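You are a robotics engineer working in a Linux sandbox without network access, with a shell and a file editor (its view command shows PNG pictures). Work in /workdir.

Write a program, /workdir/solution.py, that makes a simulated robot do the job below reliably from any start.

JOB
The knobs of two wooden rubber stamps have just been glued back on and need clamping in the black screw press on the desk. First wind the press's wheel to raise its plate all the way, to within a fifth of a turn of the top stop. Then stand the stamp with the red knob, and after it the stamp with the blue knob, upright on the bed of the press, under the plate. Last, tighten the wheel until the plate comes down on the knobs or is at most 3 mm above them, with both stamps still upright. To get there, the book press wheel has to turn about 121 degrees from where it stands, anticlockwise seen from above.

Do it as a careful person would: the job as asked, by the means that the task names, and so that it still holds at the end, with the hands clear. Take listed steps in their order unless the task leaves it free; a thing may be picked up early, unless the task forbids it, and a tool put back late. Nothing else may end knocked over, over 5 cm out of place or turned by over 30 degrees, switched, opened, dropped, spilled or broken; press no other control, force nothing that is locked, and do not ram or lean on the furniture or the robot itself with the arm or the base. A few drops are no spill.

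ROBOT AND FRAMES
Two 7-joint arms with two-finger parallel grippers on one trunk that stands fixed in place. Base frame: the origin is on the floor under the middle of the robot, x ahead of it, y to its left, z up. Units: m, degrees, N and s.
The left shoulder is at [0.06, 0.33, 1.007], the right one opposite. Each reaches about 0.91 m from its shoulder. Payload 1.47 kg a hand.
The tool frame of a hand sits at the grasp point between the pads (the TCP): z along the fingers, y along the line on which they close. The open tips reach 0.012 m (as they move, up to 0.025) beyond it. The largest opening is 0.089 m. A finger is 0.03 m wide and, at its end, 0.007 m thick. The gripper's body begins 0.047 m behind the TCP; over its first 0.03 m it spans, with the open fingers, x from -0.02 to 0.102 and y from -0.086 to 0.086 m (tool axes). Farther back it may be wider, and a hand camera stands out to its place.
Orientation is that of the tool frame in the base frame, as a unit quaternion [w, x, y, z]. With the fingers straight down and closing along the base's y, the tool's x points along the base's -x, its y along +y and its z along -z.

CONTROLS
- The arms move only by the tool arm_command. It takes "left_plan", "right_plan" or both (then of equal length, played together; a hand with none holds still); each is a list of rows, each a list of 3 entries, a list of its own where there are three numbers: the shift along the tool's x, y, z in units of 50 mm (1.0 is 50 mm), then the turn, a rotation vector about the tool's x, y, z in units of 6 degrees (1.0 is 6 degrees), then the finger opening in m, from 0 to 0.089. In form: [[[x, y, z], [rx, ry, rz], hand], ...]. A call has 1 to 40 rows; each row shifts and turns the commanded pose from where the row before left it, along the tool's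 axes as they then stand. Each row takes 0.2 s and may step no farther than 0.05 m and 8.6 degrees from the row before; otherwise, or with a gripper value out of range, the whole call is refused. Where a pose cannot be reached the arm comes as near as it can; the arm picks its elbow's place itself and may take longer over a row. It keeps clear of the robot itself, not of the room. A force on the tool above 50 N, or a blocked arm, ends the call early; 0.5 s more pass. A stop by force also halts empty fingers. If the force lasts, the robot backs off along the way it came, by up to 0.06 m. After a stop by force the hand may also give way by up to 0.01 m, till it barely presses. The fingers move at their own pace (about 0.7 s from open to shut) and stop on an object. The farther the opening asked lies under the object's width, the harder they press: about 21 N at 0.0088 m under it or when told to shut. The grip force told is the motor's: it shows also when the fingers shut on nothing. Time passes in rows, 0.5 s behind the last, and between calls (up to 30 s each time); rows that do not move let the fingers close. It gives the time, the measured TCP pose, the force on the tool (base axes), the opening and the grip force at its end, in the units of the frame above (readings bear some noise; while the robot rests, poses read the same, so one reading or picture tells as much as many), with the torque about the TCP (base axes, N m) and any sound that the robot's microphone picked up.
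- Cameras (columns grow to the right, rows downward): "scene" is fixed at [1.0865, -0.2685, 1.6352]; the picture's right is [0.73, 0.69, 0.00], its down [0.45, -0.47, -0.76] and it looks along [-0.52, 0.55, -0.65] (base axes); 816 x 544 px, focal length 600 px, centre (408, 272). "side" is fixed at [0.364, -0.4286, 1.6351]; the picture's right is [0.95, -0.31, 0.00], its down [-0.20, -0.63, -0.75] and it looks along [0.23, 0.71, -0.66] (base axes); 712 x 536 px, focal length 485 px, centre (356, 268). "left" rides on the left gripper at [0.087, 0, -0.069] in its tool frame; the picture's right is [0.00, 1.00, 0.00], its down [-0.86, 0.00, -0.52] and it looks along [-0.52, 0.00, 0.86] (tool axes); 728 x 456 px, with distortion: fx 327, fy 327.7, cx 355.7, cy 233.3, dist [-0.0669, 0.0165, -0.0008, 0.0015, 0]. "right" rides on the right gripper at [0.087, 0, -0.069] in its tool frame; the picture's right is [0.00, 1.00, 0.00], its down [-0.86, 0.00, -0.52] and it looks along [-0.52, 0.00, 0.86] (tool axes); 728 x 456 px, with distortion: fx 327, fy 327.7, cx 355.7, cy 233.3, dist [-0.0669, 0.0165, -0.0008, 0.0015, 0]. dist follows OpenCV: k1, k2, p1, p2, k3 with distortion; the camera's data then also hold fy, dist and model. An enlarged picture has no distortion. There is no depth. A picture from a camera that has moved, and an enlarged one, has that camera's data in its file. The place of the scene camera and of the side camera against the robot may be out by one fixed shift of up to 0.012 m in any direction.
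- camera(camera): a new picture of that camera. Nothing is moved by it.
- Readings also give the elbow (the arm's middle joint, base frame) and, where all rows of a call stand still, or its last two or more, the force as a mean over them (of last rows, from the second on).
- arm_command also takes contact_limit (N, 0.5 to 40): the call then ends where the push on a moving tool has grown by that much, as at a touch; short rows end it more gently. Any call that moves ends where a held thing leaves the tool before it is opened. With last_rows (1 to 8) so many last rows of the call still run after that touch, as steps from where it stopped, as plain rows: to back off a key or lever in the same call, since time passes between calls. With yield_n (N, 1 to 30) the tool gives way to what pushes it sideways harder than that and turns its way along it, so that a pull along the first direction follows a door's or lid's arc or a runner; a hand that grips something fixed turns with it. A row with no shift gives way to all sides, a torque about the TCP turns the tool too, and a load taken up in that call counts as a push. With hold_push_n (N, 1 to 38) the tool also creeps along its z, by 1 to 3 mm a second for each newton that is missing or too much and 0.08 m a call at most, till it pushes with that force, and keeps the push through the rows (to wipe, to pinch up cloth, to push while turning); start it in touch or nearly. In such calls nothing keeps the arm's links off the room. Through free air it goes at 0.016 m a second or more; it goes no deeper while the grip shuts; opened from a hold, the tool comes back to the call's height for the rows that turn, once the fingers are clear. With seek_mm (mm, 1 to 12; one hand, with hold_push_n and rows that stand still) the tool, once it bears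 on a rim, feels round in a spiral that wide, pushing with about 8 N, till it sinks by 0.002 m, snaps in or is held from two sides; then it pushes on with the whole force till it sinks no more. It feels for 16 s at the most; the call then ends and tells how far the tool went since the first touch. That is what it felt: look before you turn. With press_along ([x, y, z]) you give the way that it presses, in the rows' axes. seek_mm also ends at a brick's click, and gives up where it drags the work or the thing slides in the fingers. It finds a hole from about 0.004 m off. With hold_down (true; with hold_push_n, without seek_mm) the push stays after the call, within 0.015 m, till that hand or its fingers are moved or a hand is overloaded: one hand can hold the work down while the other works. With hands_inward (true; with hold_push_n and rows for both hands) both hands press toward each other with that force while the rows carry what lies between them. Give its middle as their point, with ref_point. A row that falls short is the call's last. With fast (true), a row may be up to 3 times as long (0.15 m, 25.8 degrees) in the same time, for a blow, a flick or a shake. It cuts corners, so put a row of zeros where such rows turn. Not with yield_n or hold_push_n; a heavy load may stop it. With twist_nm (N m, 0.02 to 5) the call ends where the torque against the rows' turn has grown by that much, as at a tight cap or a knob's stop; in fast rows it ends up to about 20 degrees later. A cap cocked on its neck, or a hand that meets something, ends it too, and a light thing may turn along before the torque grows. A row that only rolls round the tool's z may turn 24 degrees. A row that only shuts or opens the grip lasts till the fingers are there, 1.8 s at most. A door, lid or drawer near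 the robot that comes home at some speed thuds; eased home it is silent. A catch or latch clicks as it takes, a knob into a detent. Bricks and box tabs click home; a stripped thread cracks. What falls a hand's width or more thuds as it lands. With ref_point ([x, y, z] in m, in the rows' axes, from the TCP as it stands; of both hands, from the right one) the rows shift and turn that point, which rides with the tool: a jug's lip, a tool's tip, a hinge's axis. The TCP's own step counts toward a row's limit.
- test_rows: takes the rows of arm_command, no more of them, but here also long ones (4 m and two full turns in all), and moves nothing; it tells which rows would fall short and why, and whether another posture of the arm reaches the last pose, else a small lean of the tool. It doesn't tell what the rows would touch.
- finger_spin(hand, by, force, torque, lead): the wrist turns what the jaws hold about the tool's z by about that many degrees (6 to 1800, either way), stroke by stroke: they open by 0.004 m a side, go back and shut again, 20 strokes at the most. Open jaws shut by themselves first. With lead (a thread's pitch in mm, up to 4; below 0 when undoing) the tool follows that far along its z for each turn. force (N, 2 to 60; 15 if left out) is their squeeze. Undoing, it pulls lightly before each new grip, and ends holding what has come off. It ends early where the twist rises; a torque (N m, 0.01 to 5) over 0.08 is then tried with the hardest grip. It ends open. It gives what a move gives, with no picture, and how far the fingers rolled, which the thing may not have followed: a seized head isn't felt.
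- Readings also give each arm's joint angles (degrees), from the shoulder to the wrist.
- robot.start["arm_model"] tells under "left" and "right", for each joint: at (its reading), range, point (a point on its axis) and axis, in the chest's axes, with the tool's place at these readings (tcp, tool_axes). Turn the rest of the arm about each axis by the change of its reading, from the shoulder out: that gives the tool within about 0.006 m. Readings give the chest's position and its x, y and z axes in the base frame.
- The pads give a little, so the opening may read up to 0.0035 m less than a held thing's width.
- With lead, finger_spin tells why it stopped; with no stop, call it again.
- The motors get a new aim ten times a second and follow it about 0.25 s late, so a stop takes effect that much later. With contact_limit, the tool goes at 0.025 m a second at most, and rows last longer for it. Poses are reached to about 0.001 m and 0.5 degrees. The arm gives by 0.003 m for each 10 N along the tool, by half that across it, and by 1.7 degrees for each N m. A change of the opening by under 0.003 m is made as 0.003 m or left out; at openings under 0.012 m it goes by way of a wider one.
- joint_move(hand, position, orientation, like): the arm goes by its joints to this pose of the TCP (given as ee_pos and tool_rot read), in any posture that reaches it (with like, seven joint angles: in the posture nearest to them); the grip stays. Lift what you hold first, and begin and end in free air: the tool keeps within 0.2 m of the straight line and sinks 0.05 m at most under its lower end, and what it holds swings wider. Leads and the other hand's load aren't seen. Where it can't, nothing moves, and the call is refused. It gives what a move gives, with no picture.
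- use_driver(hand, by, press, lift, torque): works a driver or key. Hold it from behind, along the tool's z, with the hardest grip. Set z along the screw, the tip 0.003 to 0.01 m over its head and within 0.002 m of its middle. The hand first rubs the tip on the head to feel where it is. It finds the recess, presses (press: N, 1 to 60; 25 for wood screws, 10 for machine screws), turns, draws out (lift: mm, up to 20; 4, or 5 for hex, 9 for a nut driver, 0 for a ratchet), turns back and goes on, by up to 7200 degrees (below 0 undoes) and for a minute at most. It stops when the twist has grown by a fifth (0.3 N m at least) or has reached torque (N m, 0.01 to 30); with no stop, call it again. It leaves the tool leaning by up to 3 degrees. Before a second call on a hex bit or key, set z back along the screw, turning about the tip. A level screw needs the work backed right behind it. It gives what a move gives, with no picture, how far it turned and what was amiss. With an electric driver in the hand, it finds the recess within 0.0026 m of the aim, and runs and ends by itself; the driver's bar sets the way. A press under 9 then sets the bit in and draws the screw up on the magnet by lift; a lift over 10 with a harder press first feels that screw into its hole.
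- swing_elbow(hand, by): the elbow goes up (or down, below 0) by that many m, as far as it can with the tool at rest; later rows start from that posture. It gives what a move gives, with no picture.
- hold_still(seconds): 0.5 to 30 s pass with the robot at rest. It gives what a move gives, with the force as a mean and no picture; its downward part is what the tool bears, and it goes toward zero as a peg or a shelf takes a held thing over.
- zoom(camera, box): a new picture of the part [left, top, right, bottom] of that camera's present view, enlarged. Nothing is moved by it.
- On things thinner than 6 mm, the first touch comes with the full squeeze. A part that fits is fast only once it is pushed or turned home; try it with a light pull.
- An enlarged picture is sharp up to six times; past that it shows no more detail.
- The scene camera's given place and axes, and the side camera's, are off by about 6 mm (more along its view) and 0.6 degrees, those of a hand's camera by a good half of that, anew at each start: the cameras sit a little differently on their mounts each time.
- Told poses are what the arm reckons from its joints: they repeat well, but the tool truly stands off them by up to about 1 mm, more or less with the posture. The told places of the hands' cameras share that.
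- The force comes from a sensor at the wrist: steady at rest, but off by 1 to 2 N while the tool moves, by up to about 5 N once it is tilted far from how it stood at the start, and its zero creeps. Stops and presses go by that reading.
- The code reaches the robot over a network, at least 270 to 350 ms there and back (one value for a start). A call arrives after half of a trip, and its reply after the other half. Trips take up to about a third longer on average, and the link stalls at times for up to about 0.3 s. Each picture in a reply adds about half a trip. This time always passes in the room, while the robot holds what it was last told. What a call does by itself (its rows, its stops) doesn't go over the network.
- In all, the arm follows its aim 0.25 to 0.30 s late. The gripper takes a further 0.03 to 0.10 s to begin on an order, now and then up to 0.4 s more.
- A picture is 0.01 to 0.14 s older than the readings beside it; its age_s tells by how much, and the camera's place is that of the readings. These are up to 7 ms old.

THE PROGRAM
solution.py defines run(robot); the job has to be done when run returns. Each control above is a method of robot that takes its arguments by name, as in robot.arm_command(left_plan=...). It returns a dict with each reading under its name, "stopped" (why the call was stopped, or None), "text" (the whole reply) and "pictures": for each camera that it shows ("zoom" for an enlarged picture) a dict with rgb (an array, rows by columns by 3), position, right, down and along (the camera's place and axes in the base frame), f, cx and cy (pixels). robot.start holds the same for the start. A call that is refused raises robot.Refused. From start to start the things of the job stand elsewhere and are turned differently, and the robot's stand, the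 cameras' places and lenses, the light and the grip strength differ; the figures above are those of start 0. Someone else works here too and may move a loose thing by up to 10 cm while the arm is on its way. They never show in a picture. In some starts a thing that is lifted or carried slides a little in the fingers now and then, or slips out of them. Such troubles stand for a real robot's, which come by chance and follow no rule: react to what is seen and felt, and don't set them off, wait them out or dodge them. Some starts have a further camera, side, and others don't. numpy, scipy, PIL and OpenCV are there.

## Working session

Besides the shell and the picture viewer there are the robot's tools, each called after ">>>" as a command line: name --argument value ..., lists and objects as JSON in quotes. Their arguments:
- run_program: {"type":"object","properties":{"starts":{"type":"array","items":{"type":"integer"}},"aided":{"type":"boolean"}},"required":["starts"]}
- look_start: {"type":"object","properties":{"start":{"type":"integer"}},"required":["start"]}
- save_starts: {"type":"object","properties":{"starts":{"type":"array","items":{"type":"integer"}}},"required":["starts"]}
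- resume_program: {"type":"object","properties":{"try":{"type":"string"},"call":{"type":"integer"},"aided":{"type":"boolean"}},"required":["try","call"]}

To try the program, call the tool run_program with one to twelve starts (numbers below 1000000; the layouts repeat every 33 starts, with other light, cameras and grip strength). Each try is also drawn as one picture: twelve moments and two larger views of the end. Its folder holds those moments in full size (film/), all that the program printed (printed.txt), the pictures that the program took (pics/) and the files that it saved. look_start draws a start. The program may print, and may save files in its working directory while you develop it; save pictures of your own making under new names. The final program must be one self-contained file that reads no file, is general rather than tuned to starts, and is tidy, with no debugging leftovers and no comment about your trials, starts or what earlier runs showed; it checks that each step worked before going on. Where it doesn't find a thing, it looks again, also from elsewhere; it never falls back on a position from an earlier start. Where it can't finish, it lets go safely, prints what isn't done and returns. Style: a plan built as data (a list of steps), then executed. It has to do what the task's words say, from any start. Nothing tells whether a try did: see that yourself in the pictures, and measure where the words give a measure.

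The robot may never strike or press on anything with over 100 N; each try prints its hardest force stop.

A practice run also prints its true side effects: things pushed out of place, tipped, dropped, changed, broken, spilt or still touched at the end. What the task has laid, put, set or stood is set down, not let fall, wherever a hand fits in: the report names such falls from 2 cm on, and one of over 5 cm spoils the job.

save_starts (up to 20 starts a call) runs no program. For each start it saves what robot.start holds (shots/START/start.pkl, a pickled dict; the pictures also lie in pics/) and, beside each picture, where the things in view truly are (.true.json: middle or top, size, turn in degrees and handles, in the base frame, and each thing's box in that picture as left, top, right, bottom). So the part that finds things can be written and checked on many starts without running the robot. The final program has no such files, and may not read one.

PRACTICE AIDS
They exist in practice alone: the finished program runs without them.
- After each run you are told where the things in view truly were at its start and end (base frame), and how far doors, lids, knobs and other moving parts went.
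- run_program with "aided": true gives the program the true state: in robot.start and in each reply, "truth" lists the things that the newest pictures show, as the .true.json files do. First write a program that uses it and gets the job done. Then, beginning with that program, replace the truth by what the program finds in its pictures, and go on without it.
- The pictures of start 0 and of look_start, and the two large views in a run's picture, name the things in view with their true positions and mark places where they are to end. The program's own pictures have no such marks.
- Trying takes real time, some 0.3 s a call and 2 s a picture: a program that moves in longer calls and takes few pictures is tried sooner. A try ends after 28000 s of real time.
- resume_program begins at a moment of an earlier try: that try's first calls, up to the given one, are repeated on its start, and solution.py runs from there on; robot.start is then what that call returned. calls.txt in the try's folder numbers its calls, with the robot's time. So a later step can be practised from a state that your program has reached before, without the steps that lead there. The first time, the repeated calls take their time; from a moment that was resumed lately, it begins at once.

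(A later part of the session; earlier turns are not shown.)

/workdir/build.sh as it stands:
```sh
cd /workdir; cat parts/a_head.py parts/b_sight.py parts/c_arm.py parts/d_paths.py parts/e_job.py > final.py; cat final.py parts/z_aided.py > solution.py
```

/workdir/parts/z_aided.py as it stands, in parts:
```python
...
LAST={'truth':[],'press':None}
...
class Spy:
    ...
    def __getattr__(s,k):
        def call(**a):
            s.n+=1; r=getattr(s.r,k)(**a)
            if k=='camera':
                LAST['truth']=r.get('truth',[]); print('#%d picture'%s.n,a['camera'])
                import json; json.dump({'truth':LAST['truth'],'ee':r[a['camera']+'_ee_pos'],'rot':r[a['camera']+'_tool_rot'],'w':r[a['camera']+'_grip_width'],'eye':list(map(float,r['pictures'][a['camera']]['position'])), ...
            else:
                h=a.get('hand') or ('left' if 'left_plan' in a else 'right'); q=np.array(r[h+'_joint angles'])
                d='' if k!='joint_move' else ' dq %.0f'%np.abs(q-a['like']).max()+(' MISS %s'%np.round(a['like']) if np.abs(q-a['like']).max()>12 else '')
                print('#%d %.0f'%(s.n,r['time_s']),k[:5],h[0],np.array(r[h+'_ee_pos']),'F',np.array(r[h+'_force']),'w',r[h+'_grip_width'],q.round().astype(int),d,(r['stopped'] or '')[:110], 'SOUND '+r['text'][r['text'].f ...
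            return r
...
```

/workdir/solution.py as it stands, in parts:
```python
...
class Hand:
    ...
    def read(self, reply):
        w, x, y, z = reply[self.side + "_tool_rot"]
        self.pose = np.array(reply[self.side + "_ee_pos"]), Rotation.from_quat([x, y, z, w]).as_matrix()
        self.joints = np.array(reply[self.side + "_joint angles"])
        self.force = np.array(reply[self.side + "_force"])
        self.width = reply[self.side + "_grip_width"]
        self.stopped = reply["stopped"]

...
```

```bash
cd /workdir && cat parts/e_job.py
```

```text
# ---------------------------------------------------------------- the job

class Job:
    """What is known of the desk, and the steps that PLAN names."""

    def __init__(self, robot):
        self.robot = robot
        self.hands = [Hand(robot, "left"), Hand(robot, "right")]    # later the one nearer the press first
        self.rng = np.random.default_rng(0)
        self.press = None
        self.stamps = {"red": None, "blue": None}
        self.unseen = set(self.stamps)      # those whose place is only a guess
        self.push_limit = 14.0

    # Getting about.

    def room(self, hand, but=None, more=()):
        """What hand has to keep clear of; but names the crank or a stamp that it is to touch."""
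        solids = self.press.solids(crank=but != "crank") + list(more)
        for colour, stamp in self.stamps.items():
            if colour != but and stamp is not None:
                solids += stamp.solids(self.press)
        return Room(self.press, solids, hand.arm, self.hands[hand is self.hands[0]])

    def best_way(self, hand, room, ways, path_of, count):
        """The best of some random ways and postures, as (way, first posture); None if none will do."""
        for batch in (count, 3 * count):
            way, dislike = ways(batch)
            first = path_of(way)[0]
            q = hand.arm.postures(first[0].mean(0), batch, self.rng)
            q[::5] = hand.joints
            q, miss = hand.arm.solve(q, first, 30)
            fine = np.flatnonzero((miss < 0.001) & (hand.arm.slack(q) > 8) & np.isfinite(dislike))
            if len(fine):
                cost = room.rate(q[fine], path_of(pick(way, fine))) + dislike[fine]
                cost += np.linalg.norm(q[fine] - hand.joints, axis=1) / 120
                if np.isfinite(cost.min()):
                    best = fine[np.argmin(cost)]
                    return pick(way, [best]), q[best]
        return None

    def can_follow(self, hand, room, path):
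        """Whether the arm can go on along path from the posture that it has now."""
        here = hand.aim[0][None], hand.aim[1][None], hand.opening, None
        return np.isfinite(room.rate(hand.joints[None], [here, *path], strict=False)[0])

    def travel(self, hand, goal):
        """Bring the empty hand to the posture goal, well above anything that may stand on the desk."""
        room = self.room(hand, more=[DESK_AIR])
        for _ in range(5):
            route = room.route(hand.joints, goal, hand.opening, self.rng)
            if route is not None and (all(hand.swing(q) for q in route) or hand.is_at(goal)):
                return
        raise Trouble("no free way was found for the arm")

    def park(self, hand):
        """Fold the arm high and near its shoulder, a little outward."""
        goal = np.array([15 * np.sign(hand.arm.shoulder[1]), -30, 0, 75, 0, 105, np.clip(hand.joints[6], -150, 150)])
        if np.abs(goal - hand.joints).max() > 5:
            self.travel(hand, goal)

    def withdraw(self, hand):
        """Draw a low hand out from under the plate, if it is there, look at what it leaves, and raise it."""
        if self.press.local(hand.aim[0])[2] < PLATE_UNDER:
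            p, r = hand.aim
            p = p + self.press.way_out(p + 0.02 * r[:, 2], r)
            hand.move([(p, r)], step=0.02)
            if hand.opening != SHUT:
                self.note_stamps(hand.picture())
            hand.move([(p + 0.08 * UP - 0.03 * r[:, 2], r)], step=0.02)
            hand.grip(max(hand.opening, AJAR))

    def let_go(self):
        """Set down what a hand holds, open it and take it off the press."""
        for hand in self.hands if self.press else []:
            try:
                height = self.press.local(hand.pose[0])[2]
                if height < WHEEL_Z:
                    self.set_down(hand)
                    self.withdraw(hand)
                elif height < CRANK_TOP + 0.02:
                    hand.grip(AJAR)
                    hand.move([over_crank(hand.aim)])
            except (Trouble, self.robot.Refused) as why:
                print(f"The {hand.side} hand could not be taken away: {why}.")

    # Looking.

    def view(self, target, distance, elevation):
        """A picture of target (press frame) by the first hand; None if that can't get there."""
        hand, press = self.hands[0], self.press
        self.park(self.hands[1])
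        found = self.best_way(hand, self.room(hand),
                              lambda n: ways_to_look(press, self.rng, n, press.world(target), distance, elevation),
                              lambda way: [(way["tcp"], way["tool"], WIDE, None)], 300)
        if found is None:
            return None
        self.travel(hand, found[1])
        hand.grip(WIDE)
        return hand.picture()

    def note_stamps(self, picture):
        """Note the stamps that a picture shows; gives their colours."""
        found = {colour: find_stamp(self.press, picture, colour) for colour in self.stamps}
        found = {colour: stamp for colour, stamp in found.items() if stamp is not None}
        self.stamps.update(found)
        self.unseen -= set(found)
        return set(found)

    def search(self, colour):
        """Look for a stamp where it was last, then under the plate and all over the desk."""
        views = list(SEARCH_VIEWS)
        if self.stamps[colour] is not None and not self.press.under_plate(self.stamps[colour]):
            views.insert(0, (self.press.local(self.stamps[colour].foot), 0.27, 65))
        for view in views:
            picture = self.view(*view)
            if picture is not None and colour in self.note_stamps(picture):
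                return
        raise Lost(f"the {colour} stamp is not to be seen")

    def overviews(self):
        """Sets of pictures of the room: those of the start, then new ones from raised hands."""
        pictures = self.robot.start["pictures"]
        near = [Picture(pictures[hand.side], hand) for hand in self.hands]
        yield near, [Picture(data) for name, data in pictures.items() if name in ("scene", "side")]
        for outward in (10, 45):
            for hand in self.hands:
                hand.swing(np.array([outward * np.sign(hand.arm.shoulder[1]), -30, 0, 75, 0, 55, 0]))
            yield [hand.picture() for hand in self.hands], [Picture(self.robot.camera(camera="scene")["pictures"]["scene"])]

    def find_press(self):
        for near, fixed in self.overviews():
            guesses = [fit_press(press, near + fixed, 0.015) for press in search_press(near + fixed)]
            press, match = max(guesses, key=lambda guess: guess[1])
            if match > 0.2:
                self.press = fit_press(press, near, 0.004)[0]
                self.hands.sort(key=lambda hand: np.linalg.norm(hand.arm.shoulder - press.origin))
                for picture in fixed + near:
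                    self.note_stamps(picture)
                return
        raise Lost("the press is not to be seen")

    def measure_press(self):
        """Fit the press to two close pictures, and find the crank in them."""
        pictures = [self.view(target, distance, elevation) for target, distance, elevation in PRESS_VIEWS]
        pictures = [picture for picture in pictures if picture is not None]
        if not pictures:
            raise Trouble("the press is out of reach")
        self.press, match = fit_press(fit_press(self.press, pictures, 0.008)[0], pictures, 0.003)
        angle, clearness = find_crank(self.press, pictures, np.arange(0.0, 360, 1))
        if match < 0.02 or clearness < 0.3:
            raise Trouble("the press and its crank don't show where they should")
        self.press.turn_to(angle)
        for picture in pictures:
            self.note_stamps(picture)

    # The wheel.

    def sight_crank(self, hand, within):
        """Correct the crank's angle from a close picture."""
        angle, clearness = find_crank(self.press, [hand.picture()], self.press.crank + np.arange(-within, within, 0.25))
        if clearness < 0.3:
            raise Trouble("the crank doesn't show where it should")
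        self.press.turn_to(angle)

    def take_crank(self, turn):
        """Bring the open fingers round the crank, in a posture that is good for as much of turn as can be."""
        hand, press = self.hands[0], self.press
        self.park(self.hands[1])
        stroke = np.sign(turn) * STROKE
        for reach in (turn, turn / 2, stroke):
            found = self.best_way(hand, self.room(hand, "crank"), lambda n: ways_to_wind(self.rng, n),
                                  lambda way: winding_path(press, hand.arm.shoulder, reach, way), 400)
            if found is not None:
                break
        else:
            raise Trouble("the crank is out of reach")
        way, posture = found
        self.travel(hand, posture)
        hand.grip(WIDE)
        self.sight_crank(hand, 15)
        first = stroke_poses(press, hand.arm.shoulder, press.crank, stroke, pick(way, 0))[0]
        hand.move([over_crank(first)], AJAR)
        hand.move([first], contact_limit=8)
        return way

    def stroke(self, turn, way, gently):
        """Grip the crank, turn it and let it go; False if something stopped it."""
        hand, press = self.hands[0], self.press
        start, way = press.crank, pick(way, 0)
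        hand.move(stroke_poses(press, hand.arm.shoulder, start, turn, way)[:1])
        unloaded = hand.force
        hand.grip(SHUT)
        if not CRANK_WIDTH[0] < hand.width < CRANK_WIDTH[1]:
            raise Trouble("the crank is not between the fingers")
        # A pull towards or away from the screw tells how far off the wheel's middle was taken to be.
        outward = heading(press.yaw + start)
        press.origin += GIVE * ((hand.force - unloaded) @ outward) * outward
        went = hand.follow(stroke_poses(press, hand.arm.shoulder, start, turn, way),
                           step=0.002 if gently else 0.03, contact_limit=self.push_limit)
        if went:
            push = abs((hand.force - unloaded) @ heading(press.yaw + start + turn + 90))
            self.push_limit = min(1.2 * max(push, 4.0) + 7, HARDEST_PUSH)
        press.turn_to(bearing(press.local(hand.pose[0] + CRANK_AHEAD * hand.pose[1][:, 2])))
        hand.grip(AJAR)
        self.sight_crank(hand, 6)
        return went

    def wind(self, drop, overrun):
        """Turn the wheel until it stops, which it should when the plate is drop below the top stop."""
        hand, press = self.hands[0], self.press
        sense, way, stalls = np.sign(press.drop - drop), None, 0

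        def to_go():
            return sense * (press.drop - drop) / PITCH * 360

        for _ in range(60):
            near_end, before = to_go() < 22, to_go()
            turn = sense * (STROKE if near_end else min(STROKE, before - 12))
            if way is not None:
                path = winding_path(press, hand.arm.shoulder, turn, way)[1:]
                if not self.can_follow(hand, self.room(hand, "crank"), path):
                    hand.move([over_crank(hand.aim)])
                    way = None
            if way is None:
                way = self.take_crank(sense * (max(before, 0) + STROKE))
            went = self.stroke(turn, way, near_end)
            stalls = 0 if went else 1 + stalls * (before - to_go() < 4)
            if stalls and to_go() < 10 or stalls > 1 and to_go() < 40:
                hand.move([over_crank(hand.aim)])
                return
            if to_go() < -overrun:
                raise Trouble("the wheel meets no stop")
            if stalls > 1 and self.push_limit == HARDEST_PUSH:
                raise Trouble("the wheel stands fast too early")
            if stalls and to_go() >= 40:
                self.push_limit = min(self.push_limit + 5, HARDEST_PUSH)
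        raise Trouble("the wheel doesn't get on")

    def raise_plate(self):
        if self.press.drop != 0:
            self.wind(0.0, overrun=1440)
            self.press.drop = 0.0

    def tighten(self):
        self.wind(PLATE_UNDER - BED_TOP - STAMP_HEIGHT, overrun=45)

    # The stamps.

    def plan_carry(self, colour):
        """Hand, way and first posture: into the press if a low way leads there, else to a better place before it."""
        press, stamp, rng = self.press, self.stamps[colour], self.rng
        other = self.stamps["blue" if colour == "red" else "red"]
        for hand, idle in (self.hands, self.hands[::-1]):
            self.park(idle)
            low = partial(ways_into_press, press, rng, stamp, other, [0.037])
            high = partial(ways_into_press, press, rng, stamp, other, [0.06, 0.1])
            desk = partial(ways_onto_desk, press, rng, stamp, other, hand.arm.shoulder)
            before_press = abs(press.local(stamp.foot)[1]) < PLATE[1]
            for ways in [desk] if not stamp.upright else [low, high, desk] if before_press else [low, desk, high]:
                found = self.best_way(hand, self.room(hand, colour), ways,
                                      lambda way: list(carrying_path(press, stamp, way).values()), 1500)
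                if found is not None:
                    return hand, *found
        raise Trouble(f"the {colour} stamp is out of reach")

    def still_there(self, hand, colour):
        """Look at a stamp again from close by; False if it isn't about where it was taken to be."""
        before = self.stamps[colour]
        self.unseen.add(colour)
        if colour not in self.note_stamps(hand.picture()):
            return False
        stamp = self.stamps[colour]
        return np.linalg.norm(stamp.at(BULB_Z) - before.at(BULB_Z)) < 0.02 and stamp.axis @ before.axis > 0.94

    def take_stamp(self, hand, colour, way):
        """Close the fingers on the knob; gives the poses of the whole path, or None if it has to be planned anew."""
        hand.grip(WIDE)
        for index, name in ((1, "near"), (2, "grip")):
            there = self.still_there(hand, colour)
            path = carrying_path(self.press, self.stamps[colour], way)
            poses = {key: (p[0], r[0]) for key, (p, r, _, _) in path.items()}
            if not (there and self.can_follow(hand, self.room(hand, colour), list(path.values())[index:])
                    and hand.follow([poses[name]], AJAR, contact_limit=6)):
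                return None
        self.unseen.add(colour)
        hand.grip(SHUT)
        if KNOB_WIDTH[0] < hand.width < KNOB_WIDTH[1]:
            return poses
        hand.grip(AJAR)
        return None

    def carry(self, hand, colour, poses):
        """Bring the held stamp over its spot; it stays before the press if it has slid in the fingers."""
        gripped = held_knob(hand, colour)
        if (hand.follow([poses["lift"], poses["free"]], step=0.012)
                and hand.follow([poses["via"], poses["there"], poses["door"]], step=0.02, turn=4)):
            held = held_knob(hand, colour)
            if (held & gripped).sum() > 0.85 * (held | gripped).sum():
                if not hand.follow([poses["inside"]], contact_limit=5) and hand.holds():
                    far_in = np.linalg.norm(hand.pose[0] - poses["inside"][0]) < 0.02
                    hand.follow([poses["door"]] if not far_in else [between(hand.aim, poses["door"], 0.002, 9)[0]])

    def set_down(self, hand):
        """Lower a held stamp until it touches, and let it go; gives where it should stand."""
        foot = hand.pose[0] + KNOB_AHEAD * hand.pose[1][:, 2] - KNOB_GRIP_Z * UP
        ground = self.press.origin[2] + BED_TOP * self.press.on_bed(foot)
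        if hand.holds():
            height = foot[2] - ground
            if height < 0.008 or hand.shift((0.005 - height) * UP, step=0.004, contact_limit=6):
                hand.shift(-0.016 * UP, step=0.002, contact_limit=3)
            hand.grip(AJAR)
        return Stamp([*foot[:2], ground])

    def stand_stamp(self, colour):
        for _ in range(12):
            if colour in self.unseen:
                self.search(colour)
            if self.press.under_plate(self.stamps[colour]):
                return
            hand, way, posture = self.plan_carry(colour)
            self.travel(hand, posture)
            poses = self.take_stamp(hand, colour, way)
            if poses is not None:
                self.carry(hand, colour, poses)
                self.stamps[colour] = self.set_down(hand)
            self.withdraw(hand)
        raise Trouble(f"the {colour} stamp doesn't get there")

    def check_stamps(self):
        self.unseen = set(self.stamps)
        for colour in self.stamps:
            if colour in self.unseen:
                self.search(colour)
            if not self.press.under_plate(self.stamps[colour]):
                raise Trouble(f"the {colour} stamp doesn't stand under the plate")

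    def park_both(self):
        for hand in self.hands:
            self.park(hand)


# What is done, by which step with which arguments, and the step to go back to if it fails.
PLAN = [
    ("find the press", Job.find_press, (), 0),
    ("measure the press and its crank", Job.measure_press, (), 1),
    ("wind the plate up to its top stop", Job.raise_plate, (), 1),
    ("stand the red stamp under the plate", Job.stand_stamp, ("red",), 3),
    ("stand the blue stamp under the plate", Job.stand_stamp, ("blue",), 4),
    ("see that both stand there", Job.check_stamps, (), 3),
    ("bring the plate down on the knobs", Job.tighten, (), 1),
    ("see that both still stand there", Job.check_stamps, (), 2),
    ("take the hands away", Job.park_both, (), 8),
]
SETBACKS = 5


def run(robot):
    job, index, setbacks = Job(robot), 0, 0
    while index < len(PLAN):
        words, step, arguments, back_to = PLAN[index]
        try:
            step(job, *arguments)
            index += 1
        except (Trouble, robot.Refused) as why:
            print(f"Could not {words}: {why}.")
            job.let_go()
            setbacks += 1
            if isinstance(why, Lost) or setbacks > SETBACKS:
                print("Not done: " + "; ".join(step[0] for step in PLAN[index:]) + ".")
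                return
            index = back_to
    print("Done: both stamps stand under the plate, which is down on their knobs.")
```

```bash
cd /workdir && cat ed.py && python - <<'E'
import re
p='parts/z_aided.py'; s=open(p).read()
old=s[s.index("                import json; json.dump"):s.index("            else:\n")]
new='''                if a['camera'] in('left','right'):
                    import json; J=LAST['job']; H=[h for h in J.hands if h.side==a['camera']][0]; P=J.press; D=r['pictures'][a['camera']]
                    json.dump({'truth':LAST['truth'],'ee':H.pose[0].tolist(),'R':H.pose[1].tolist(),'w':H.width,'cam':{k:np.array(v).tolist() for k,v in D.items() if k!='rgb'},'press':P and [*P.origin.tolist(),P.yaw,float(P.drop),P.crank and float(P.crank)]},open('t%03d.json'%s.n,'w'))
'''
s=s.replace(old,new); open(p,'w').write(s)
E
sh build.sh; python -m py_compile solution.py && echo ok
```

```text
def sub(f,a,b):
    f='/workdir/parts/'+f
    s=open(f).read(); assert s.count(a)==1,(f,a,s.count(a)); open(f,'w').write(s.replace(a,b))
ok
```

>>> run_program --starts '[0,20]' --aided true

```text
start 0: the program ran to its end; ended at 279 s after 150 calls; force stops 0; side effects: none; picture: runs/012_start0/film.png
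truly, at the start (base frame, m): book press wheel middle [0.786, 0.365, 1.046], turned to 140.5 degrees (shut 0.0, open 1425.0); sold stamp middle [0.59, -0.075, 0.8], turned 127.0 degrees; paid stamp middle [0.63, 0.17, 0.8], turned -64.0 degrees
truly, at the end (base frame, m): book press wheel middle [0.796, 0.357, 1.046], turned to 293.4 degrees (shut 0.0, open 1425.0); sold stamp middle [0.704, 0.403, 0.825], turned 168.0 degrees; book press bed top [0.79, 0.36, 0.786], turned -90.0 degrees; paid stamp middle [0.704, 0.301, 0.825], turned -52.0 degrees
truly, parts that move: book press wheel turns from 0 (shut) to 1425 (open) degrees: 140.5 at the start, -0 to 293.6 on the way, 293.4 at the end; book press platen slides from 0 (shut) to 99 (open) mm: 9.8 at the start, 0 to 20.4 on the way, 20.4 at the end; typewriter q key slides from 0 (shut) to 5 (open) mm: -0 at the start, -0 to -0 on the way, -0 at the end; typewriter a key slides from 0 (shut) to 5 (open) mm: -0 at the start, -0 to -0 on the way, -0 at the end; typewriter z key slides from 0 (shut) to 5 (open) mm: -0 at the start, -0 to -0 on the way, -0 at the end; typewriter w key slides from 0 (shut) to 5 (open) mm: -0 at the start, -0 to -0 on the way, -0 at the end; typewriter s key slides from 0 (shut) to 5 (open) mm: -0 at the start, -0 to -0 on the way, -0 at the end; typewriter x key slides from 0 (shut) to 5 (open) mm: -0 at the start, -0 to -0 on the way, -0 at the end
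Done: both stamps stand under the plate, which is down on their knobs.

start 20: the program ran to its end; ended at 208 s after 109 calls; force stops 0; side effects: none; picture: runs/012_start20/film.png
truly, at the start (base frame, m): book press wheel middle [0.368, 0.814, 1.046], turned to 140.5 degrees (shut 0.0, open 1425.0); sold stamp middle [0.409, 0.496, 0.8], turned 162.0 degrees; paid stamp middle [0.311, 0.543, 0.8], turned -158.0 degrees
truly, at the end (base frame, m): book press wheel middle [0.379, 0.809, 1.046], turned to 0.1 degrees (shut 0.0, open 1425.0); sold stamp middle [0.265, 0.818, 0.826], turned -104.0 degrees; book press bed top [0.375, 0.813, 0.786], turned -45.0 degrees; paid stamp middle [0.258, 0.673, 0.8], turned -126.0 degrees
truly, parts that move: book press wheel turns from 0 (shut) to 1425 (open) degrees: 140.5 at the start, 0.1 to 140.7 on the way, 0.1 at the end; book press platen slides from 0 (shut) to 99 (open) mm: 9.8 at the start, 0 to 9.8 on the way, 0 at the end; typewriter a key slides from 0 (shut) to 5 (open) mm: -0 at the start, -0 to -0 on the way, -0 at the end; typewriter q key slides from 0 (shut) to 5 (open) mm: -0 at the start, -0 to -0 on the way, -0 at the end; typewriter z key slides from 0 (shut) to 5 (open) mm: -0 at the start, -0 to -0 on the way, -0 at the end; typewriter w key slides from 0 (shut) to 5 (open) mm: -0 at the start, -0 to -0 on the way, -0 at the end; typewriter s key slides from 0 (shut) to 5 (open) mm: -0 at the start, -0 to -0 on the way, -0 at the end; typewriter x key slides from 0 (shut) to 5 (open) mm: -0 at the start, -0 to -0 on the way, -0 at the end
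Could not stand the blue stamp under the plate: the blue stamp is out of reach.
Could not stand the blue stamp under the plate: the blue stamp is out of reach.
Could not stand the blue stamp under the plate: the blue stamp is out of reach.
Could not stand the blue stamp under the plate: the blue stamp is out of reach.
Could not stand the blue stamp under the plate: the blue stamp is out of reach.
Could not stand the blue stamp under the plate: the blue stamp is out of reach.
Not done: stand the blue stamp under the plate; see that both stand there; bring the plate down on the knobs; see that both still stand there; take the hands away.
```

```bash
cd /workdir && cut -c1-230 runs/012_start0/log.txt
```

```text
  PRESS [0.8175 0.3267 0.7645] -62.5 match 0.257 ('err', array([ 27.5, -33.3,   4.5]), -62.5)
  PRESS [0.8369 0.2939 0.759 ] -92.0 match 0.274 ('err', array([ 46.9, -66.1,  -1. ]), -92.0)
  PRESS [0.8012 0.3554 0.7444] -0.5 match 0.429 ('err', array([ 11.2,  -4.6, -15.6]), -0.5)
  PRESS [0.7924 0.3542 0.7499] -0.9 match 0.117 ('err', array([  2.4,  -5.8, -10.1]), -0.9)
  STAMP red (array([-0.177, -0.45 ,  0.   ]), array([0., 0., 1.])) ('true', [0.59, -0.075, 0.8], 0, 'err [ 18.  -17.5 -10.1]')
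  STAMP blue (array([-0.143, -0.201,  0.   ]), array([0., 0., 1.])) ('true', [0.63, 0.17, 0.8], 0, 'err [ 16.5 -14.9 -10.1]')
  STAMP red (array([-0.194, -0.436,  0.   ]), array([0., 0., 1.])) ('true', [0.59, -0.075, 0.8], 0, 'err [  2.   -3.3 -10.1]')
  STAMP blue (array([-0.153, -0.183,  0.   ]), array([0., 0., 1.])) ('true', [0.63, 0.17, 0.8], 0, 'err [  6.4   3.4 -10.1]')
  STAMP red (array([-0.196, -0.442,  0.   ]), array([0., 0., 1.])) ('true', [0.59, -0.075, 0.8], 0, 'err [ -0.5 -10.1 -10.1]')
  STAMP blue (array([-0.161, -0.193,  0.   ]), array([0., 0., 1.])) ('true', [0.63, 0.17, 0.8], 0, 'err [ -1.1  -6.2 -10.1]')
  STAMP red (array([-0.186, -0.438,  0.   ]), array([0., 0., 1.])) ('true', [0.59, -0.075, 0.8], 0, 'err [ 10.1  -5.9 -10.1]')
  STAMP blue (array([-0.15 , -0.188,  0.   ]), array([0., 0., 1.])) ('true', [0.63, 0.17, 0.8], 0, 'err [ 10.   -1.5 -10.1]')
#1 4 joint r [ 0.3954 -0.2243  1.3144] F [-0.2 -0.1  0. ] w 0.089 [  15  -20    2   81    0  104 -131]  dq 0  
#2 5 joint r [ 0.3259 -0.4018  1.408 ] F [0.5 0.  0. ] w 0.089 [ -14  -30    0   75    0  105 -131]  dq 1  
  WAY  0.0s ({'tcp': [0.536, 0.456, 1.126]}, array([ -54.,  -24.,   19.,  137.,   89.,   57., -106.]))
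#3 7 joint l [0.3375 0.1708 1.2122] F [-0.1  0.  -0.1] w 0.089 [  22  -30   -7  109   21   97 -131]  dq 1  
#4 9 joint l [0.4671 0.2147 1.1871] F [-0.1  0.   0. ] w 0.089 [ -17  -28    6  123   56   77 -118]  dq 1  
#5 11 joint l [0.5357 0.457  1.1253] F [ 0.   0.2 -0.2] w 0.089 [ -52  -24   17  137   89   57 -106]  dq 2  
#6 picture left
  WAY  0.0s ({'tcp': [0.601, 0.347, 1.2]}, array([-58., -28.,  44., 119.,  55.,  41., -48.]))
#7 13 joint l [0.5676 0.4081 1.1537] F [0.  0.4 0. ] w 0.089 [-52 -26  28 128  71  47 -76]  dq 3  
#8 14 joint l [0.6012 0.3472 1.2002] F [0.1 0.2 0. ] w 0.089 [-55 -27  41 119  52  40 -46]  dq 3  
#9 picture left
  PRESS [0.7921 0.3617 0.7595] -0.6 match 0.288 ('err', array([ 2.1,  1.7, -0.5]), -0.6)
  PRESS [0.7924 0.3615 0.7596] -0.5 match 0.128 ('err', array([ 2.4,  1.5, -0.4]), -0.5)
  CRANK 129.0 (was None) clear 1.22 ('err -1.0', 'now 140.5', array([ 2.4,  1.5, -0.4]))
  STAMP red (array([-0.195, -0.437,  0.   ]), array([0., 0., 1.])) ('true', [0.59, -0.075, 0.8], 0, 'err [ 3.7  1.5 -0.4]')
  STAMP blue (array([-0.16 , -0.189,  0.   ]), array([0., 0., 1.])) ('true', [0.63, 0.17, 0.8], 0, 'err [ 0.8  3.8 -0.4]')
  STAMP red (array([-0.196, -0.433,  0.   ]), array([0., 0., 1.])) ('true', [0.59, -0.075, 0.8], 0, 'err [ 2.3  5.1 -0.4]')
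  STAMP blue (array([-0.158, -0.2  ,  0.   ]), array([0., 0., 1.])) ('true', [0.63, 0.17, 0.8], 0, 'err [ 2.6 -6.7 -0.4]')
  WAY  0.2s ({'dip': 37.167, 'aside': -1.606}, array([-121.,  -26.,   89.,   98.,   74.,   52.,  -67.]))
#10 17 joint l [0.652  0.3882 1.1916] F [ 0.  -0.3  0.3] w 0.089 [-85 -24  64 109  59  43 -54]  dq 4  
#11 19 joint l [0.6982 0.4524 1.1714] F [0.2 0.3 0.4] w 0.089 [-121  -25   90   98   72   51  -66]  dq 1  
#12 picture left
  CRANK 131.0 (was 129.0) clear 1.01 ('err 1.0', 'now 140.5', array([ 2.4,  1.5, -0.4]))
#13 21 arm_c l [0.6951 0.4507 1.1714] F [ 0.   0.3 -0.3] w 0.056 [-120  -25   89   99   72   50  -66]   
#14 24 arm_c l [0.7182 0.4461 1.1029] F [-0.2  0.3  0. ] w 0.056 [-128  -28  100  102   82   46  -74]   
#15 25 arm_c l [0.7182 0.446  1.1031] F [0.  0.1 0. ] w 0.056 [-128  -28  100  102   82   46  -74]   
#16 27 arm_c l [0.7183 0.4453 1.1028] F [-0.1 -0.8  0. ] w 0.023 [-128  -28  100  102   82   46  -74]   
#17 30 arm_c l [0.6831 0.3929 1.1029] F [1.  6.1 0.1] w 0.023 [-102  -53   81  113   70   32  -21]   
#18 32 arm_c l [0.683  0.393  1.1028] F [-0.1  0.4  0.2] w 0.056 [-102  -52   81  113   69   31  -21]   
#19 picture left
  CRANK 163.1 (was 163.6) clear 0.98 ('err 0.8', 'now 108.2', array([ 2.4,  1.4, -0.4]))
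#20 35 arm_c l [0.6852 0.3948 1.1036] F [ 0.   0.5 -0.1] w 0.056 [-109  -20   90  111   77   41  -77]   
#21 36 arm_c l [0.6851 0.3944 1.1033] F [-1.3 -0.1  0. ] w 0.023 [-109  -20   89  111   77   41  -77]   
#22 40 arm_c l [0.682  0.334  1.1031] F [-5.2  6.6  0.3] w 0.023 [-96 -52  81 113  68  32 -20]   
#23 42 arm_c l [0.682  0.3341 1.1031] F [0.  0.4 0.3] w 0.0557 [-96 -52  81 114  68  31 -20]   
#24 picture left
  CRANK -167.1 (was -165.6) clear 1.19 ('err -1.0', 'now 76.6', array([ 2.3,  1.4, -0.4]))
#25 45 arm_c l [0.6828 0.3387 1.1033] F [-0.1  0.3 -0.2] w 0.0557 [-100  -18   87  112   75   40  -76]   
#26 47 arm_c l [0.6817 0.335  1.1033] F [-5.  -3.5  1. ] w 0.023 [-100  -18   87  112   75   40  -76]   
#27 51 arm_c l [0.7115 0.2831 1.1033] F [-7.7  3.7  0.3] w 0.023 [-98 -52  86 107  67  31 -19]   
#28 54 arm_c l [0.7118 0.2839 1.1032] F [0.3 0.3 0.2] w 0.0557 [-98 -51  86 107  68  31 -20]   
#29 picture left
  CRANK -136.3 (was -134.5) clear 1.24 ('err -1.0', 'now 45.8', array([ 1.4,  1.2, -0.4]))
#30 56 arm_c l [0.7088 0.2869 1.1038] F [-0.1  0.4  0.1] w 0.0557 [-102  -26   94  108   76   32  -62]   
#31 57 arm_c l [0.7085 0.2837 1.1036] F [-0.7 -2.5  0.4] w 0.023 [-101  -26   94  108   76   32  -62]   
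#32 60 arm_c l [0.7271 0.2682 1.1037] F [-8.4 -0.2  1.7] w 0.023 [-102  -40   94  105   73   29  -39]   
#33 61 arm_c l [0.7271 0.2681 1.1037] F [0.1 0.3 0.1] w 0.056 [-102  -40   94  105   73   29  -39]   
#34 picture left
  CRANK -123.1 (was -123.1) clear 1.21 ('err -0.1', 'now 33.5', array([ 1.2,  1. , -0.4]))
#35 64 arm_c l [0.7276 0.2709 1.1033] F [0.1 0.2 0.1] w 0.056 [-115  -25  105  102   78   42  -73]   
#36 65 arm_c l [0.7272 0.269  1.1033] F [-2.  -2.3  0.4] w 0.023 [-115  -25  105  102   78   42  -73]   
#37 73 arm_c l [0.7884 0.2495 1.103 ] F [-9.7 -1.8  0.4] w 0.023 [-115  -54   97   88   67   34  -17]   
#38 75 arm_c l [0.7884 0.2496 1.1031] F [-0.2  0.2  0.1] w 0.056 [-115  -54   97   88   67   34  -17]   
#39 picture left
  CRANK -90.3 (was -89.6) clear 0.99 ('err -0.8', 'now 0.0', array([ 0.9,  0.6, -0.4]))
#40 78 arm_c l [0.7867 0.2511 1.1025] F [-0.2  0.2  0.2] w 0.056 [-130  -36  114   87   82   46  -67]   
#41 79 arm_c l [0.7868 0.2512 1.102 ] F [0.2 0.  0.2] w 0.023 [-130  -36  114   87   82   46  -67]   
#42 81 arm_c l [0.7875 0.2508 1.102 ] F [-2.2 -0.5  0.5] w 0.023 [-128  -37  113   87   81   44  -64]  stopped in row 6 (left hand): the force on the tool changed by as much as was asked; the commanded pose now li 
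#43 83 arm_c l [0.788  0.2513 1.103 ] F [0.  0.1 0. ] w 0.056 [-127  -37  113   87   81   43  -63]   
#44 picture left
  CRANK -89.4 (was -90.1) clear 1.04 ('err 0.1', 'now 0.0', array([ 0.9,  0.6, -0.4]))
#45 84 arm_c l [0.7655 0.2596 1.1708] F [ 0.1 -0.3  0. ] w 0.056 [-122  -32  105   86   73   48  -56]   
  WAY ways_into_press 0.3s ({'dip': 17.381, 'roll': 0.0, 'azimuth': -50.879, 'facing': -8.999, 'spot': [-0.084, 0.043, 0.026], 'height': 0.037, 'hold': 0.011, 'via': [-0.208, -0.204, 0.0]}, array([-34.,  86.,  85., 133.,  18., -48
#46 87 joint l [0.7119 0.2804 1.2657] F [-0.3 -0.2  0.2] w 0.056 [-92   4  96 100  52  20 -66]  dq 6  
#47 89 joint l [0.7106 0.2344 1.1709] F [0.1 0.1 0.1] w 0.056 [-72  35  96 114  38  -4 -78]  dq 2  
#48 91 joint l [0.64   0.047  1.0097] F [-0.1 -0.2 -0.1] w 0.056 [-47  67  90 128  20 -29 -87]  dq 5  
#49 92 joint l [ 0.5612 -0.0315  0.9022] F [-0.3 -0.2  0. ] w 0.056 [-33  82  82 134  14 -48 -91]  dq 7  
#50 94 arm_c l [ 0.5618 -0.0319  0.9024] F [ 0.1 -0.1  0.1] w 0.089 [-34  82  82 133  14 -47 -91]   
#51 picture left
  STAMP red (array([-0.194, -0.438,  0.   ]), array([0., 0., 1.])) ('true', [0.59, -0.075, 0.8], 0, 'err [ 2.7 -0.8 -0.4]')
  STAMP blue None ('true', [0.63, 0.17, 0.8], 0, '')
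#52 98 arm_c l [ 0.586  -0.0679  0.8599] F [-0.1 -0.1  0. ] w 0.056 [-26  88  78 123   9 -46 -92]   
#53 picture left
  STAMP red (array([-0.195, -0.438,  0.   ]), array([0., 0., 1.])) ('true', [0.59, -0.075, 0.8], 0, 'err [ 2.5 -0.7 -0.4]')
  STAMP blue None ('true', [0.63, 0.17, 0.8], 0, '')
#54 102 arm_c l [ 0.5859 -0.068   0.8152] F [0.  0.1 0.2] w 0.056 [-25  95  75 120   2 -45 -93]   
#55 103 arm_c l [ 0.5856 -0.0676  0.8144] F [0.1 0.1 0.2] w 0.0275 [-25  95  75 120   2 -45 -93]   
#56 picture left
  HELD 8152  (2, array([-11.3,  -0.1,  12.3]))
#57 105 arm_c l [ 0.5861 -0.0676  0.8516] F [-0.2 -0.1 -0.6] w 0.0275 [-25  89  78 122   7 -46 -92]   
#58 111 arm_c l [0.5999 0.4229 0.8512] F [ 0.2  0.4 -0.5] w 0.0275 [-90  85  73 146   0 -46 -88]   
#59 picture left
  HELD 9017 iou 0.88 (2, array([-11. ,   0.5,  12.2]))
#60 116 arm_c l [0.6965 0.406  0.8435] F [ 0.   0.4 -0.5] w 0.0275 [-72  87  75 126   4 -43 -88]   
#61 118 arm_c l [0.696  0.4062 0.8403] F [-0.4  0.3  0.3] w 0.0275 [-72  88  74 126   4 -43 -88]  stopped in row 4 (left hand): the force on the tool changed by as much as was asked; the commanded pose now li 
#62 119 arm_c l [0.6961 0.4062 0.8403] F [-0.1  0.1  0.3] w 0.056 [-72  88  74 126   4 -43 -88]   
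#63 122 arm_c l [0.5928 0.4235 0.8404] F [0.  0.1 0.1] w 0.056 [-91  87  72 147  -1 -46 -90]   
#64 picture left
  STAMP red (array([-0.086,  0.042,  0.026]), array([0., 0., 1.])) ('true', [0.704, 0.403, 0.826], 0, 'err [ 1.8  0.7 -0.4]')
  STAMP blue None ('true', [0.63, 0.17, 0.8], 0, '')
#65 124 arm_c l [0.5637 0.4282 0.9285] F [-0.1  0.   0.2] w 0.056 [-100   73   86  156   12  -43  -84]   
  WAY ways_into_press 0.2s ({'dip': 14.444, 'roll': 0.0, 'azimuth': -18.7, 'facing': -6.458, 'spot': [-0.078, -0.06, 0.026], 'height': 0.037, 'hold': 0.011, 'via': [-0.184, -0.117, 0.0]}, array([-51.,  84.,  78., 146.,   6., -74.,
#66 126 joint l [0.5855 0.1791 0.8991] F [0.  0.5 0. ] w 0.056 [-50  80  76 146   5 -74 -77]  dq 5  
#67 128 arm_c l [0.5862 0.1795 0.8989] F [-0.1  0.1 -0.1] w 0.089 [-50  80  76 146   5 -74 -77]   
#68 picture left
  STAMP red None ('true', [0.704, 0.403, 0.826], 0, '')
  STAMP blue (array([-0.154, -0.192,  0.   ]), array([0., 0., 1.])) ('true', [0.63, 0.17, 0.8], 0, 'err [ 5.3  0.2 -0.4]')
#69 132 arm_c l [0.6243 0.1736 0.8594] F [0.1 0.2 0.1] w 0.056 [-46  84  71 136  -1 -69 -77]   
#70 picture left
  STAMP red None ('true', [0.704, 0.403, 0.826], 0, '')
  STAMP blue (array([-0.151, -0.192,  0.   ]), array([0., 0., 1.])) ('true', [0.63, 0.17, 0.8], 0, 'err [ 7.9 -0.6 -0.4]')
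#71 135 arm_c l [0.6275 0.173  0.8142] F [-0.1  0.4  0.1] w 0.056 [-44  90  66 132  -8 -69 -76]   
#72 136 arm_c l [0.6275 0.1726 0.8144] F [0.1 0.  0.3] w 0.0272 [-44  90  66 132  -8 -69 -76]   
#73 picture left
  HELD 6919 iou 0.70 (2, array([-12. ,   0.4,   7.1]))
#74 138 arm_c l [0.627  0.1729 0.8517] F [ 0.   0.2 -0.5] w 0.0272 [-46  86  70 135  -2 -69 -77]   
#75 141 arm_c l [0.5995 0.3153 0.8517] F [ 0.1  0.3 -0.6] w 0.0272 [-65  82  67 146  -6 -71 -74]   
#76 picture left
  HELD 7253 iou 0.95 (2, array([-12.3,   0.8,   7. ]))
#77 147 arm_c l [0.7014 0.3025 0.8437] F [ 0.   0.4 -0.7] w 0.0272 [-53  84  69 124  -2 -61 -74]   
#78 148 arm_c l [0.7019 0.3028 0.8397] F [0.5 0.3 0.1] w 0.0272 [-53  85  68 124  -3 -61 -74]  stopped in row 5 (left hand): the force on the tool changed by as much as was asked; the commanded pose now li 
#79 150 arm_c l [0.7018 0.3028 0.8397] F [ 0.   0.4 -0.1] w 0.056 [-53  85  68 124  -3 -61 -74]   
#80 152 arm_c l [0.5908 0.3165 0.8406] F [ 0.2  0.3 -0.2] w 0.056 [-65  83  65 146  -8 -72 -74]   
#81 picture left
  STAMP red (array([-0.084,  0.044,  0.026]), array([0., 0., 1.])) ('true', [0.704, 0.403, 0.826], 0, 'err [ 2.8  1.9 -0.4]')
  STAMP blue (array([-0.085, -0.059,  0.026]), array([0., 0., 1.])) ('true', [0.704, 0.301, 0.826], 0, 'err [ 1.8  0.9 -0.4]')
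#82 154 arm_c l [0.5617 0.319  0.9271] F [-0.2  0.4  0.1] w 0.056 [-73  71  80 157   7 -71 -72]   
  WAY  0.0s ({'tcp': [0.518, 0.389, 0.884]}, array([-92.,  84.,  57., 160., -34., -63., -73.]))
#83 156 joint l [0.5187 0.3887 0.8837] F [ 0.2  0.2 -0.2] w 0.056 [-90  81  56 160 -34 -65 -70]  dq 3  
#84 158 arm_c l [0.5185 0.3885 0.8836] F [0.  0.4 0. ] w 0.089 [-90  81  56 160 -35 -65 -70]   
#85 picture left
  STAMP red (array([-0.082,  0.044,  0.026]), array([0., 0., 1.])) ('true', [0.704, 0.403, 0.826], 0, 'err [ 5.   1.9 -0.4]')
  STAMP blue (array([-0.081, -0.06 ,  0.026]), array([0., 0., 1.])) ('true', [0.704, 0.301, 0.826], 0, 'err [ 5.4 -0.2 -0.4]')
  WAY  0.4s ({'dip': 32.835, 'aside': 7.616}, array([ -42.,   54.,   98.,   86., -107.,   77.,   70.]))
#86 160 joint l [0.604  0.2516 0.9895] F [-0.1  0.3  0.1] w 0.089 [-83  72  76 143 -44 -23 -52]  dq 0  
#87 162 joint l [0.6159 0.1611 1.0639] F [0.3 0.  0. ] w 0.089 [-76  63  96 126 -52  18 -35]  dq 1  
#88 164 joint l [0.5957 0.1506 1.1658] F [ 0.   0.1 -0.1] w 0.089 [-69  53 116 109 -60  59 -18]  dq 2  
#89 166 joint l [0.6886 0.1956 1.1546] F [-0.3  0.  -0.2] w 0.089 [-57  51 105  97 -80  65  26]  dq 3  
#90 168 joint l [0.765  0.2419 1.1697] F [-0.1  0.3 -0.3] w 0.089 [ -42   50   94   85 -104   74   71]  dq 4  
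#91 picture left
  CRANK -90.6 (was -89.4) clear 1.03 ('err -1.1', 'now 0.0', array([ 0.9,  0.6, -0.4]))
#92 170 arm_c l [0.7625 0.2414 1.1693] F [-0.1  0.4  0.1] w 0.056 [ -43   50   95   86 -104   74   72]   
#93 173 arm_c l [0.786  0.2499 1.1033] F [-0.2  0.2 -0.3] w 0.056 [ -42   55   89   88 -109   70   76]   
#94 174 arm_c l [0.7859 0.2497 1.1032] F [0.  0.3 0. ] w 0.056 [ -42   55   89   88 -109   70   76]   
#95 176 arm_c l [0.7864 0.2489 1.1031] F [ 0.9 -2.5 -0.1] w 0.023 [ -42   55   89   88 -109   70   76]   
#96 180 arm_c l [0.7244 0.2704 1.1032] F [ 3.6 -3.2  0.2] w 0.023 [-68  67 102 107 -97  44  38]   
#97 181 arm_c l [0.7244 0.2704 1.1032] F [0.  0.1 0.1] w 0.056 [-68  67 102 106 -96  44  38]   
#98 picture left
  CRANK -123.6 (was -124.8) clear 1.15 ('err 0.2', 'now 34.3', array([ 0.9,  0.1, -0.4]))
#99 184 arm_c l [0.7272 0.2688 1.103 ] F [ 0.2  0.4 -0.1] w 0.056 [ -55   48   95  102 -105   70   83]   
#100 185 arm_c l [0.7271 0.2686 1.1035] F [-0.9  1.5  0. ] w 0.023 [ -55   48   95  102 -105   70   83]   
#101 189 arm_c l [0.6865 0.3186 1.1035] F [ 5.1 -2.2  0.4] w 0.023 [-80  68 105 115 -95  44  39]   
#102 191 arm_c l [0.6865 0.3185 1.1034] F [-0.1 -0.1  0.1] w 0.056 [-80  68 105 115 -95  44  39]   
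#103 picture left
  CRANK -158.3 (was -157.0) clear 1.17 ('err -1.1', 'now 67.7', array([ 0.9,  0.2, -0.4]))
#104 194 arm_c l [0.6867 0.3183 1.1039] F [-0.2 -0.2  0.1] w 0.056 [ -68   45  102  111 -102   71   86]   
#105 195 arm_c l [0.6866 0.3183 1.1036] F [ 1.3 -0.2  0.4] w 0.023 [ -68   45  102  111 -102   71   86]   
#106 199 arm_c l [0.6814 0.3828 1.1033] F [-0.4 -4.3  0.1] w 0.023 [-86  68 106 116 -95  44  38]   
#107 201 arm_c l [0.6814 0.3828 1.1034] F [ 0.   0.  -0.1] w 0.056 [-86  68 106 116 -95  44  38]   
#108 picture left
  CRANK 168.6 (was 168.8) clear 1.16 ('err -0.1', 'now 101.8', array([ 1.1,  0.3, -0.4]))
#109 203 arm_c l [0.6815 0.3811 1.1038] F [-0.1  0.1  0.1] w 0.056 [ -75   45  102  112 -102   71   86]   
#110 205 arm_c l [0.681  0.3819 1.1037] F [-1.7  1.4  0.2] w 0.023 [ -75   45  102  112 -102   71   86]   
#111 208 arm_c l [0.7123 0.4385 1.1037] F [-5.4 -0.2  0.1] w 0.023 [-84  67 102 108 -96  43  38]   
#112 210 arm_c l [0.7123 0.4385 1.1037] F [ 0.1  0.1 -0.1] w 0.056 [-84  67 102 108 -96  43  38]   
#113 picture left
  CRANK 134.2 (was 134.7) clear 1.10 ('err -0.8', 'now 135.5', array([ 0.8,  0.3, -0.4]))
#114 213 arm_c l [0.7134 0.4381 1.1037] F [ 0.1 -0.1  0.2] w 0.056 [ -72   47   96  104 -104   69   83]   
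#115 214 arm_c l [0.7132 0.4389 1.1039] F [0.1 1.1 0.3] w 0.023 [ -72   47   96  104 -104   69   83]   
#116 218 arm_c l [0.7709 0.4682 1.1037] F [-5.1 -0.1  0.2] w 0.023 [-73  67  96  93 -95  43  34]   
#117 220 arm_c l [0.771  0.4682 1.1037] F [-0.1  0.   0.1] w 0.0557 [-73  67  96  93 -95  43  34]   
#118 picture left
  CRANK 100.9 (was 99.6) clear 1.05 ('err 0.3', 'now 169.9', array([ 0.8,  0.4, -0.4]))
#119 223 arm_c l [0.7701 0.4665 1.104 ] F [-0.2  0.2  0.2] w 0.0557 [ -61   51   87   90 -106   66   77]   
#120 224 arm_c l [0.7699 0.4675 1.1038] F [0.1 1.6 0.4] w 0.023 [ -61   51   87   90 -106   66   77]   
#121 228 arm_c l [0.834  0.4602 1.1036] F [-4.9  0.   0. ] w 0.023 [-58  69  92  76 -94  44  29]   
#122 229 arm_c l [0.8349 0.4606 1.1037] F [-0.1 -0.2  0.1] w 0.056 [-58  69  92  76 -94  44  29]   
#123 picture left
  CRANK 65.8 (was 65.8) clear 0.96 ('err -0.2', 'now 204.5', array([ 0.7,  0.6, -0.4]))
#124 231 arm_c l [0.8353 0.459  1.1044] F [ 0.6 -0.5  0.4] w 0.056 [ -46   57   80   71 -107   64   68]   
#125 233 arm_c l [0.8356 0.4598 1.1037] F [-0.8  0.8  0.1] w 0.023 [ -46   57   80   71 -107   64   68]   
#126 236 arm_c l [0.8832 0.4181 1.1039] F [-4.   2.   0.3] w 0.023 [-44  71  90  60 -93  44  23]   
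#127 238 arm_c l [0.8832 0.4181 1.104 ] F [-0.2  0.1  0.3] w 0.056 [-44  71  90  60 -93  44  23]   
#128 picture left
  CRANK 31.6 (was 31.6) clear 0.90 ('err -0.8', 'now 238.1', array([ 0.8,  0.7, -0.4]))
#129 241 arm_c l [0.8839 0.4157 1.104 ] F [-0.1  0.1  0.3] w 0.056 [ -30   62   74   53 -105   61   60]   
#130 242 arm_c l [0.8837 0.417  1.1042] F [-0.1  0.5  0.4] w 0.023 [ -30   62   74   53 -105   60   60]   
#131 246 arm_c l [0.8996 0.3556 1.1042] F [-0.5  4.2  0.4] w 0.023 [-36  71  88  54 -91  44  20]   
#132 247 arm_c l [0.8988 0.3532 1.1044] F [-0.1  0.1  0.1] w 0.056 [-35  71  88  54 -90  44  20]   
#133 picture left
  CRANK -1.5 (was -2.3) clear 0.90 ('err 0.3', 'now 272.3', array([ 0.8,  0.7, -0.4]))
#134 250 arm_c l [0.8996 0.3585 1.1039] F [0.1 0.9 0.1] w 0.056 [ -22   64   75   46 -106   60   57]   
#135 251 arm_c l [0.8996 0.3557 1.1043] F [ 1.1 -1.1  0.7] w 0.023 [ -22   64   75   46 -106   60   57]   
#136 258 arm_c l [0.89   0.3159 1.1042] F [0.6 1.9 0.8] w 0.023 [-34  67  84  59 -97  46  36]  stopped in row 29 (left hand): the force on the tool changed by as much as was asked; the commanded pose now l 
#137 259 arm_c l [0.89   0.3159 1.1042] F [0.1 0.  0.1] w 0.056 [-34  67  84  59 -97  46  36]   
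#138 picture left
  CRANK -22.3 (was -23.3) clear 0.90 ('err 0.6', 'now 293.4', array([ 0.9,  0.7, -0.4]))
#139 261 arm_c l [0.8642 0.3153 1.1701] F [-0.4  0.5  0.1] w 0.056 [-37  61  87  61 -91  51  34]   
  WAY  0.0s ({'tcp': [0.553, 0.252, 0.874]}, array([ -33.,   45.,   67.,  144., -130.,  108.,  145.]))
#140 263 joint l [0.751  0.3458 1.2117] F [0.5 0.3 0.5] w 0.056 [-48  40  88  75 -81  73  66]  dq 13 MISS [-47.  51. 100.  75. -94.  83.  66.]  
#141 264 joint l [0.6014 0.3791 1.2607] F [-0.1  0.3  0.6] w 0.056 [-65  30 109  89 -86 104  99]  dq 12  
#142 266 joint l [0.4246 0.3836 1.319 ] F [0.2 0.3 0.3] w 0.056 [ -68   30  128  103 -100  146  131]  dq 1  
#143 268 joint l [0.5637 0.3339 1.1454] F [-0.1  0.   0.1] w 0.056 [ -51   34   96  123 -113  125  139]  dq 3  
#144 270 joint l [0.5519 0.2515 0.8732] F [0.  0.  0.2] w 0.056 [ -31   42   65  144 -128  107  147]  dq 2  
#145 271 arm_c l [0.553  0.2523 0.8731] F [0.  0.2 0.2] w 0.089 [ -32   42   66  144 -128  106  146]   
#146 picture left
  STAMP red (array([-0.087,  0.045,  0.026]), array([0., 0., 1.])) ('true', [0.704, 0.403, 0.825], 0, 'err [0.6 3.6 0.6]')
  STAMP blue (array([-0.084, -0.057,  0.026]), array([0., 0., 1.])) ('true', [0.704, 0.301, 0.825], 0, 'err [2.7 3.2 0.6]')
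#147 273 joint l [0.496  0.2299 0.9116] F [-0.1  0.2  0.2] w 0.089 [-22  28  69 139 -96 102 145]  dq 3  
#148 275 joint l [0.3958 0.1859 0.9358] F [0.  0.1 0.3] w 0.089 [-17  19  79 135 -67 104 144]  dq 1  
#149 277 joint l [0.4201 0.2185 1.1094] F [0.2 0.4 0.3] w 0.089 [  0  -5  39 105 -34 105 145]  dq 1  
#150 278 joint l [0.326  0.2595 1.408 ] F [-0.2  0.  -0.1] w 0.089 [ 13 -30   1  75   1 105 145]  dq 2  
Done: both stamps stand under the plate, which is down on their knobs.
```

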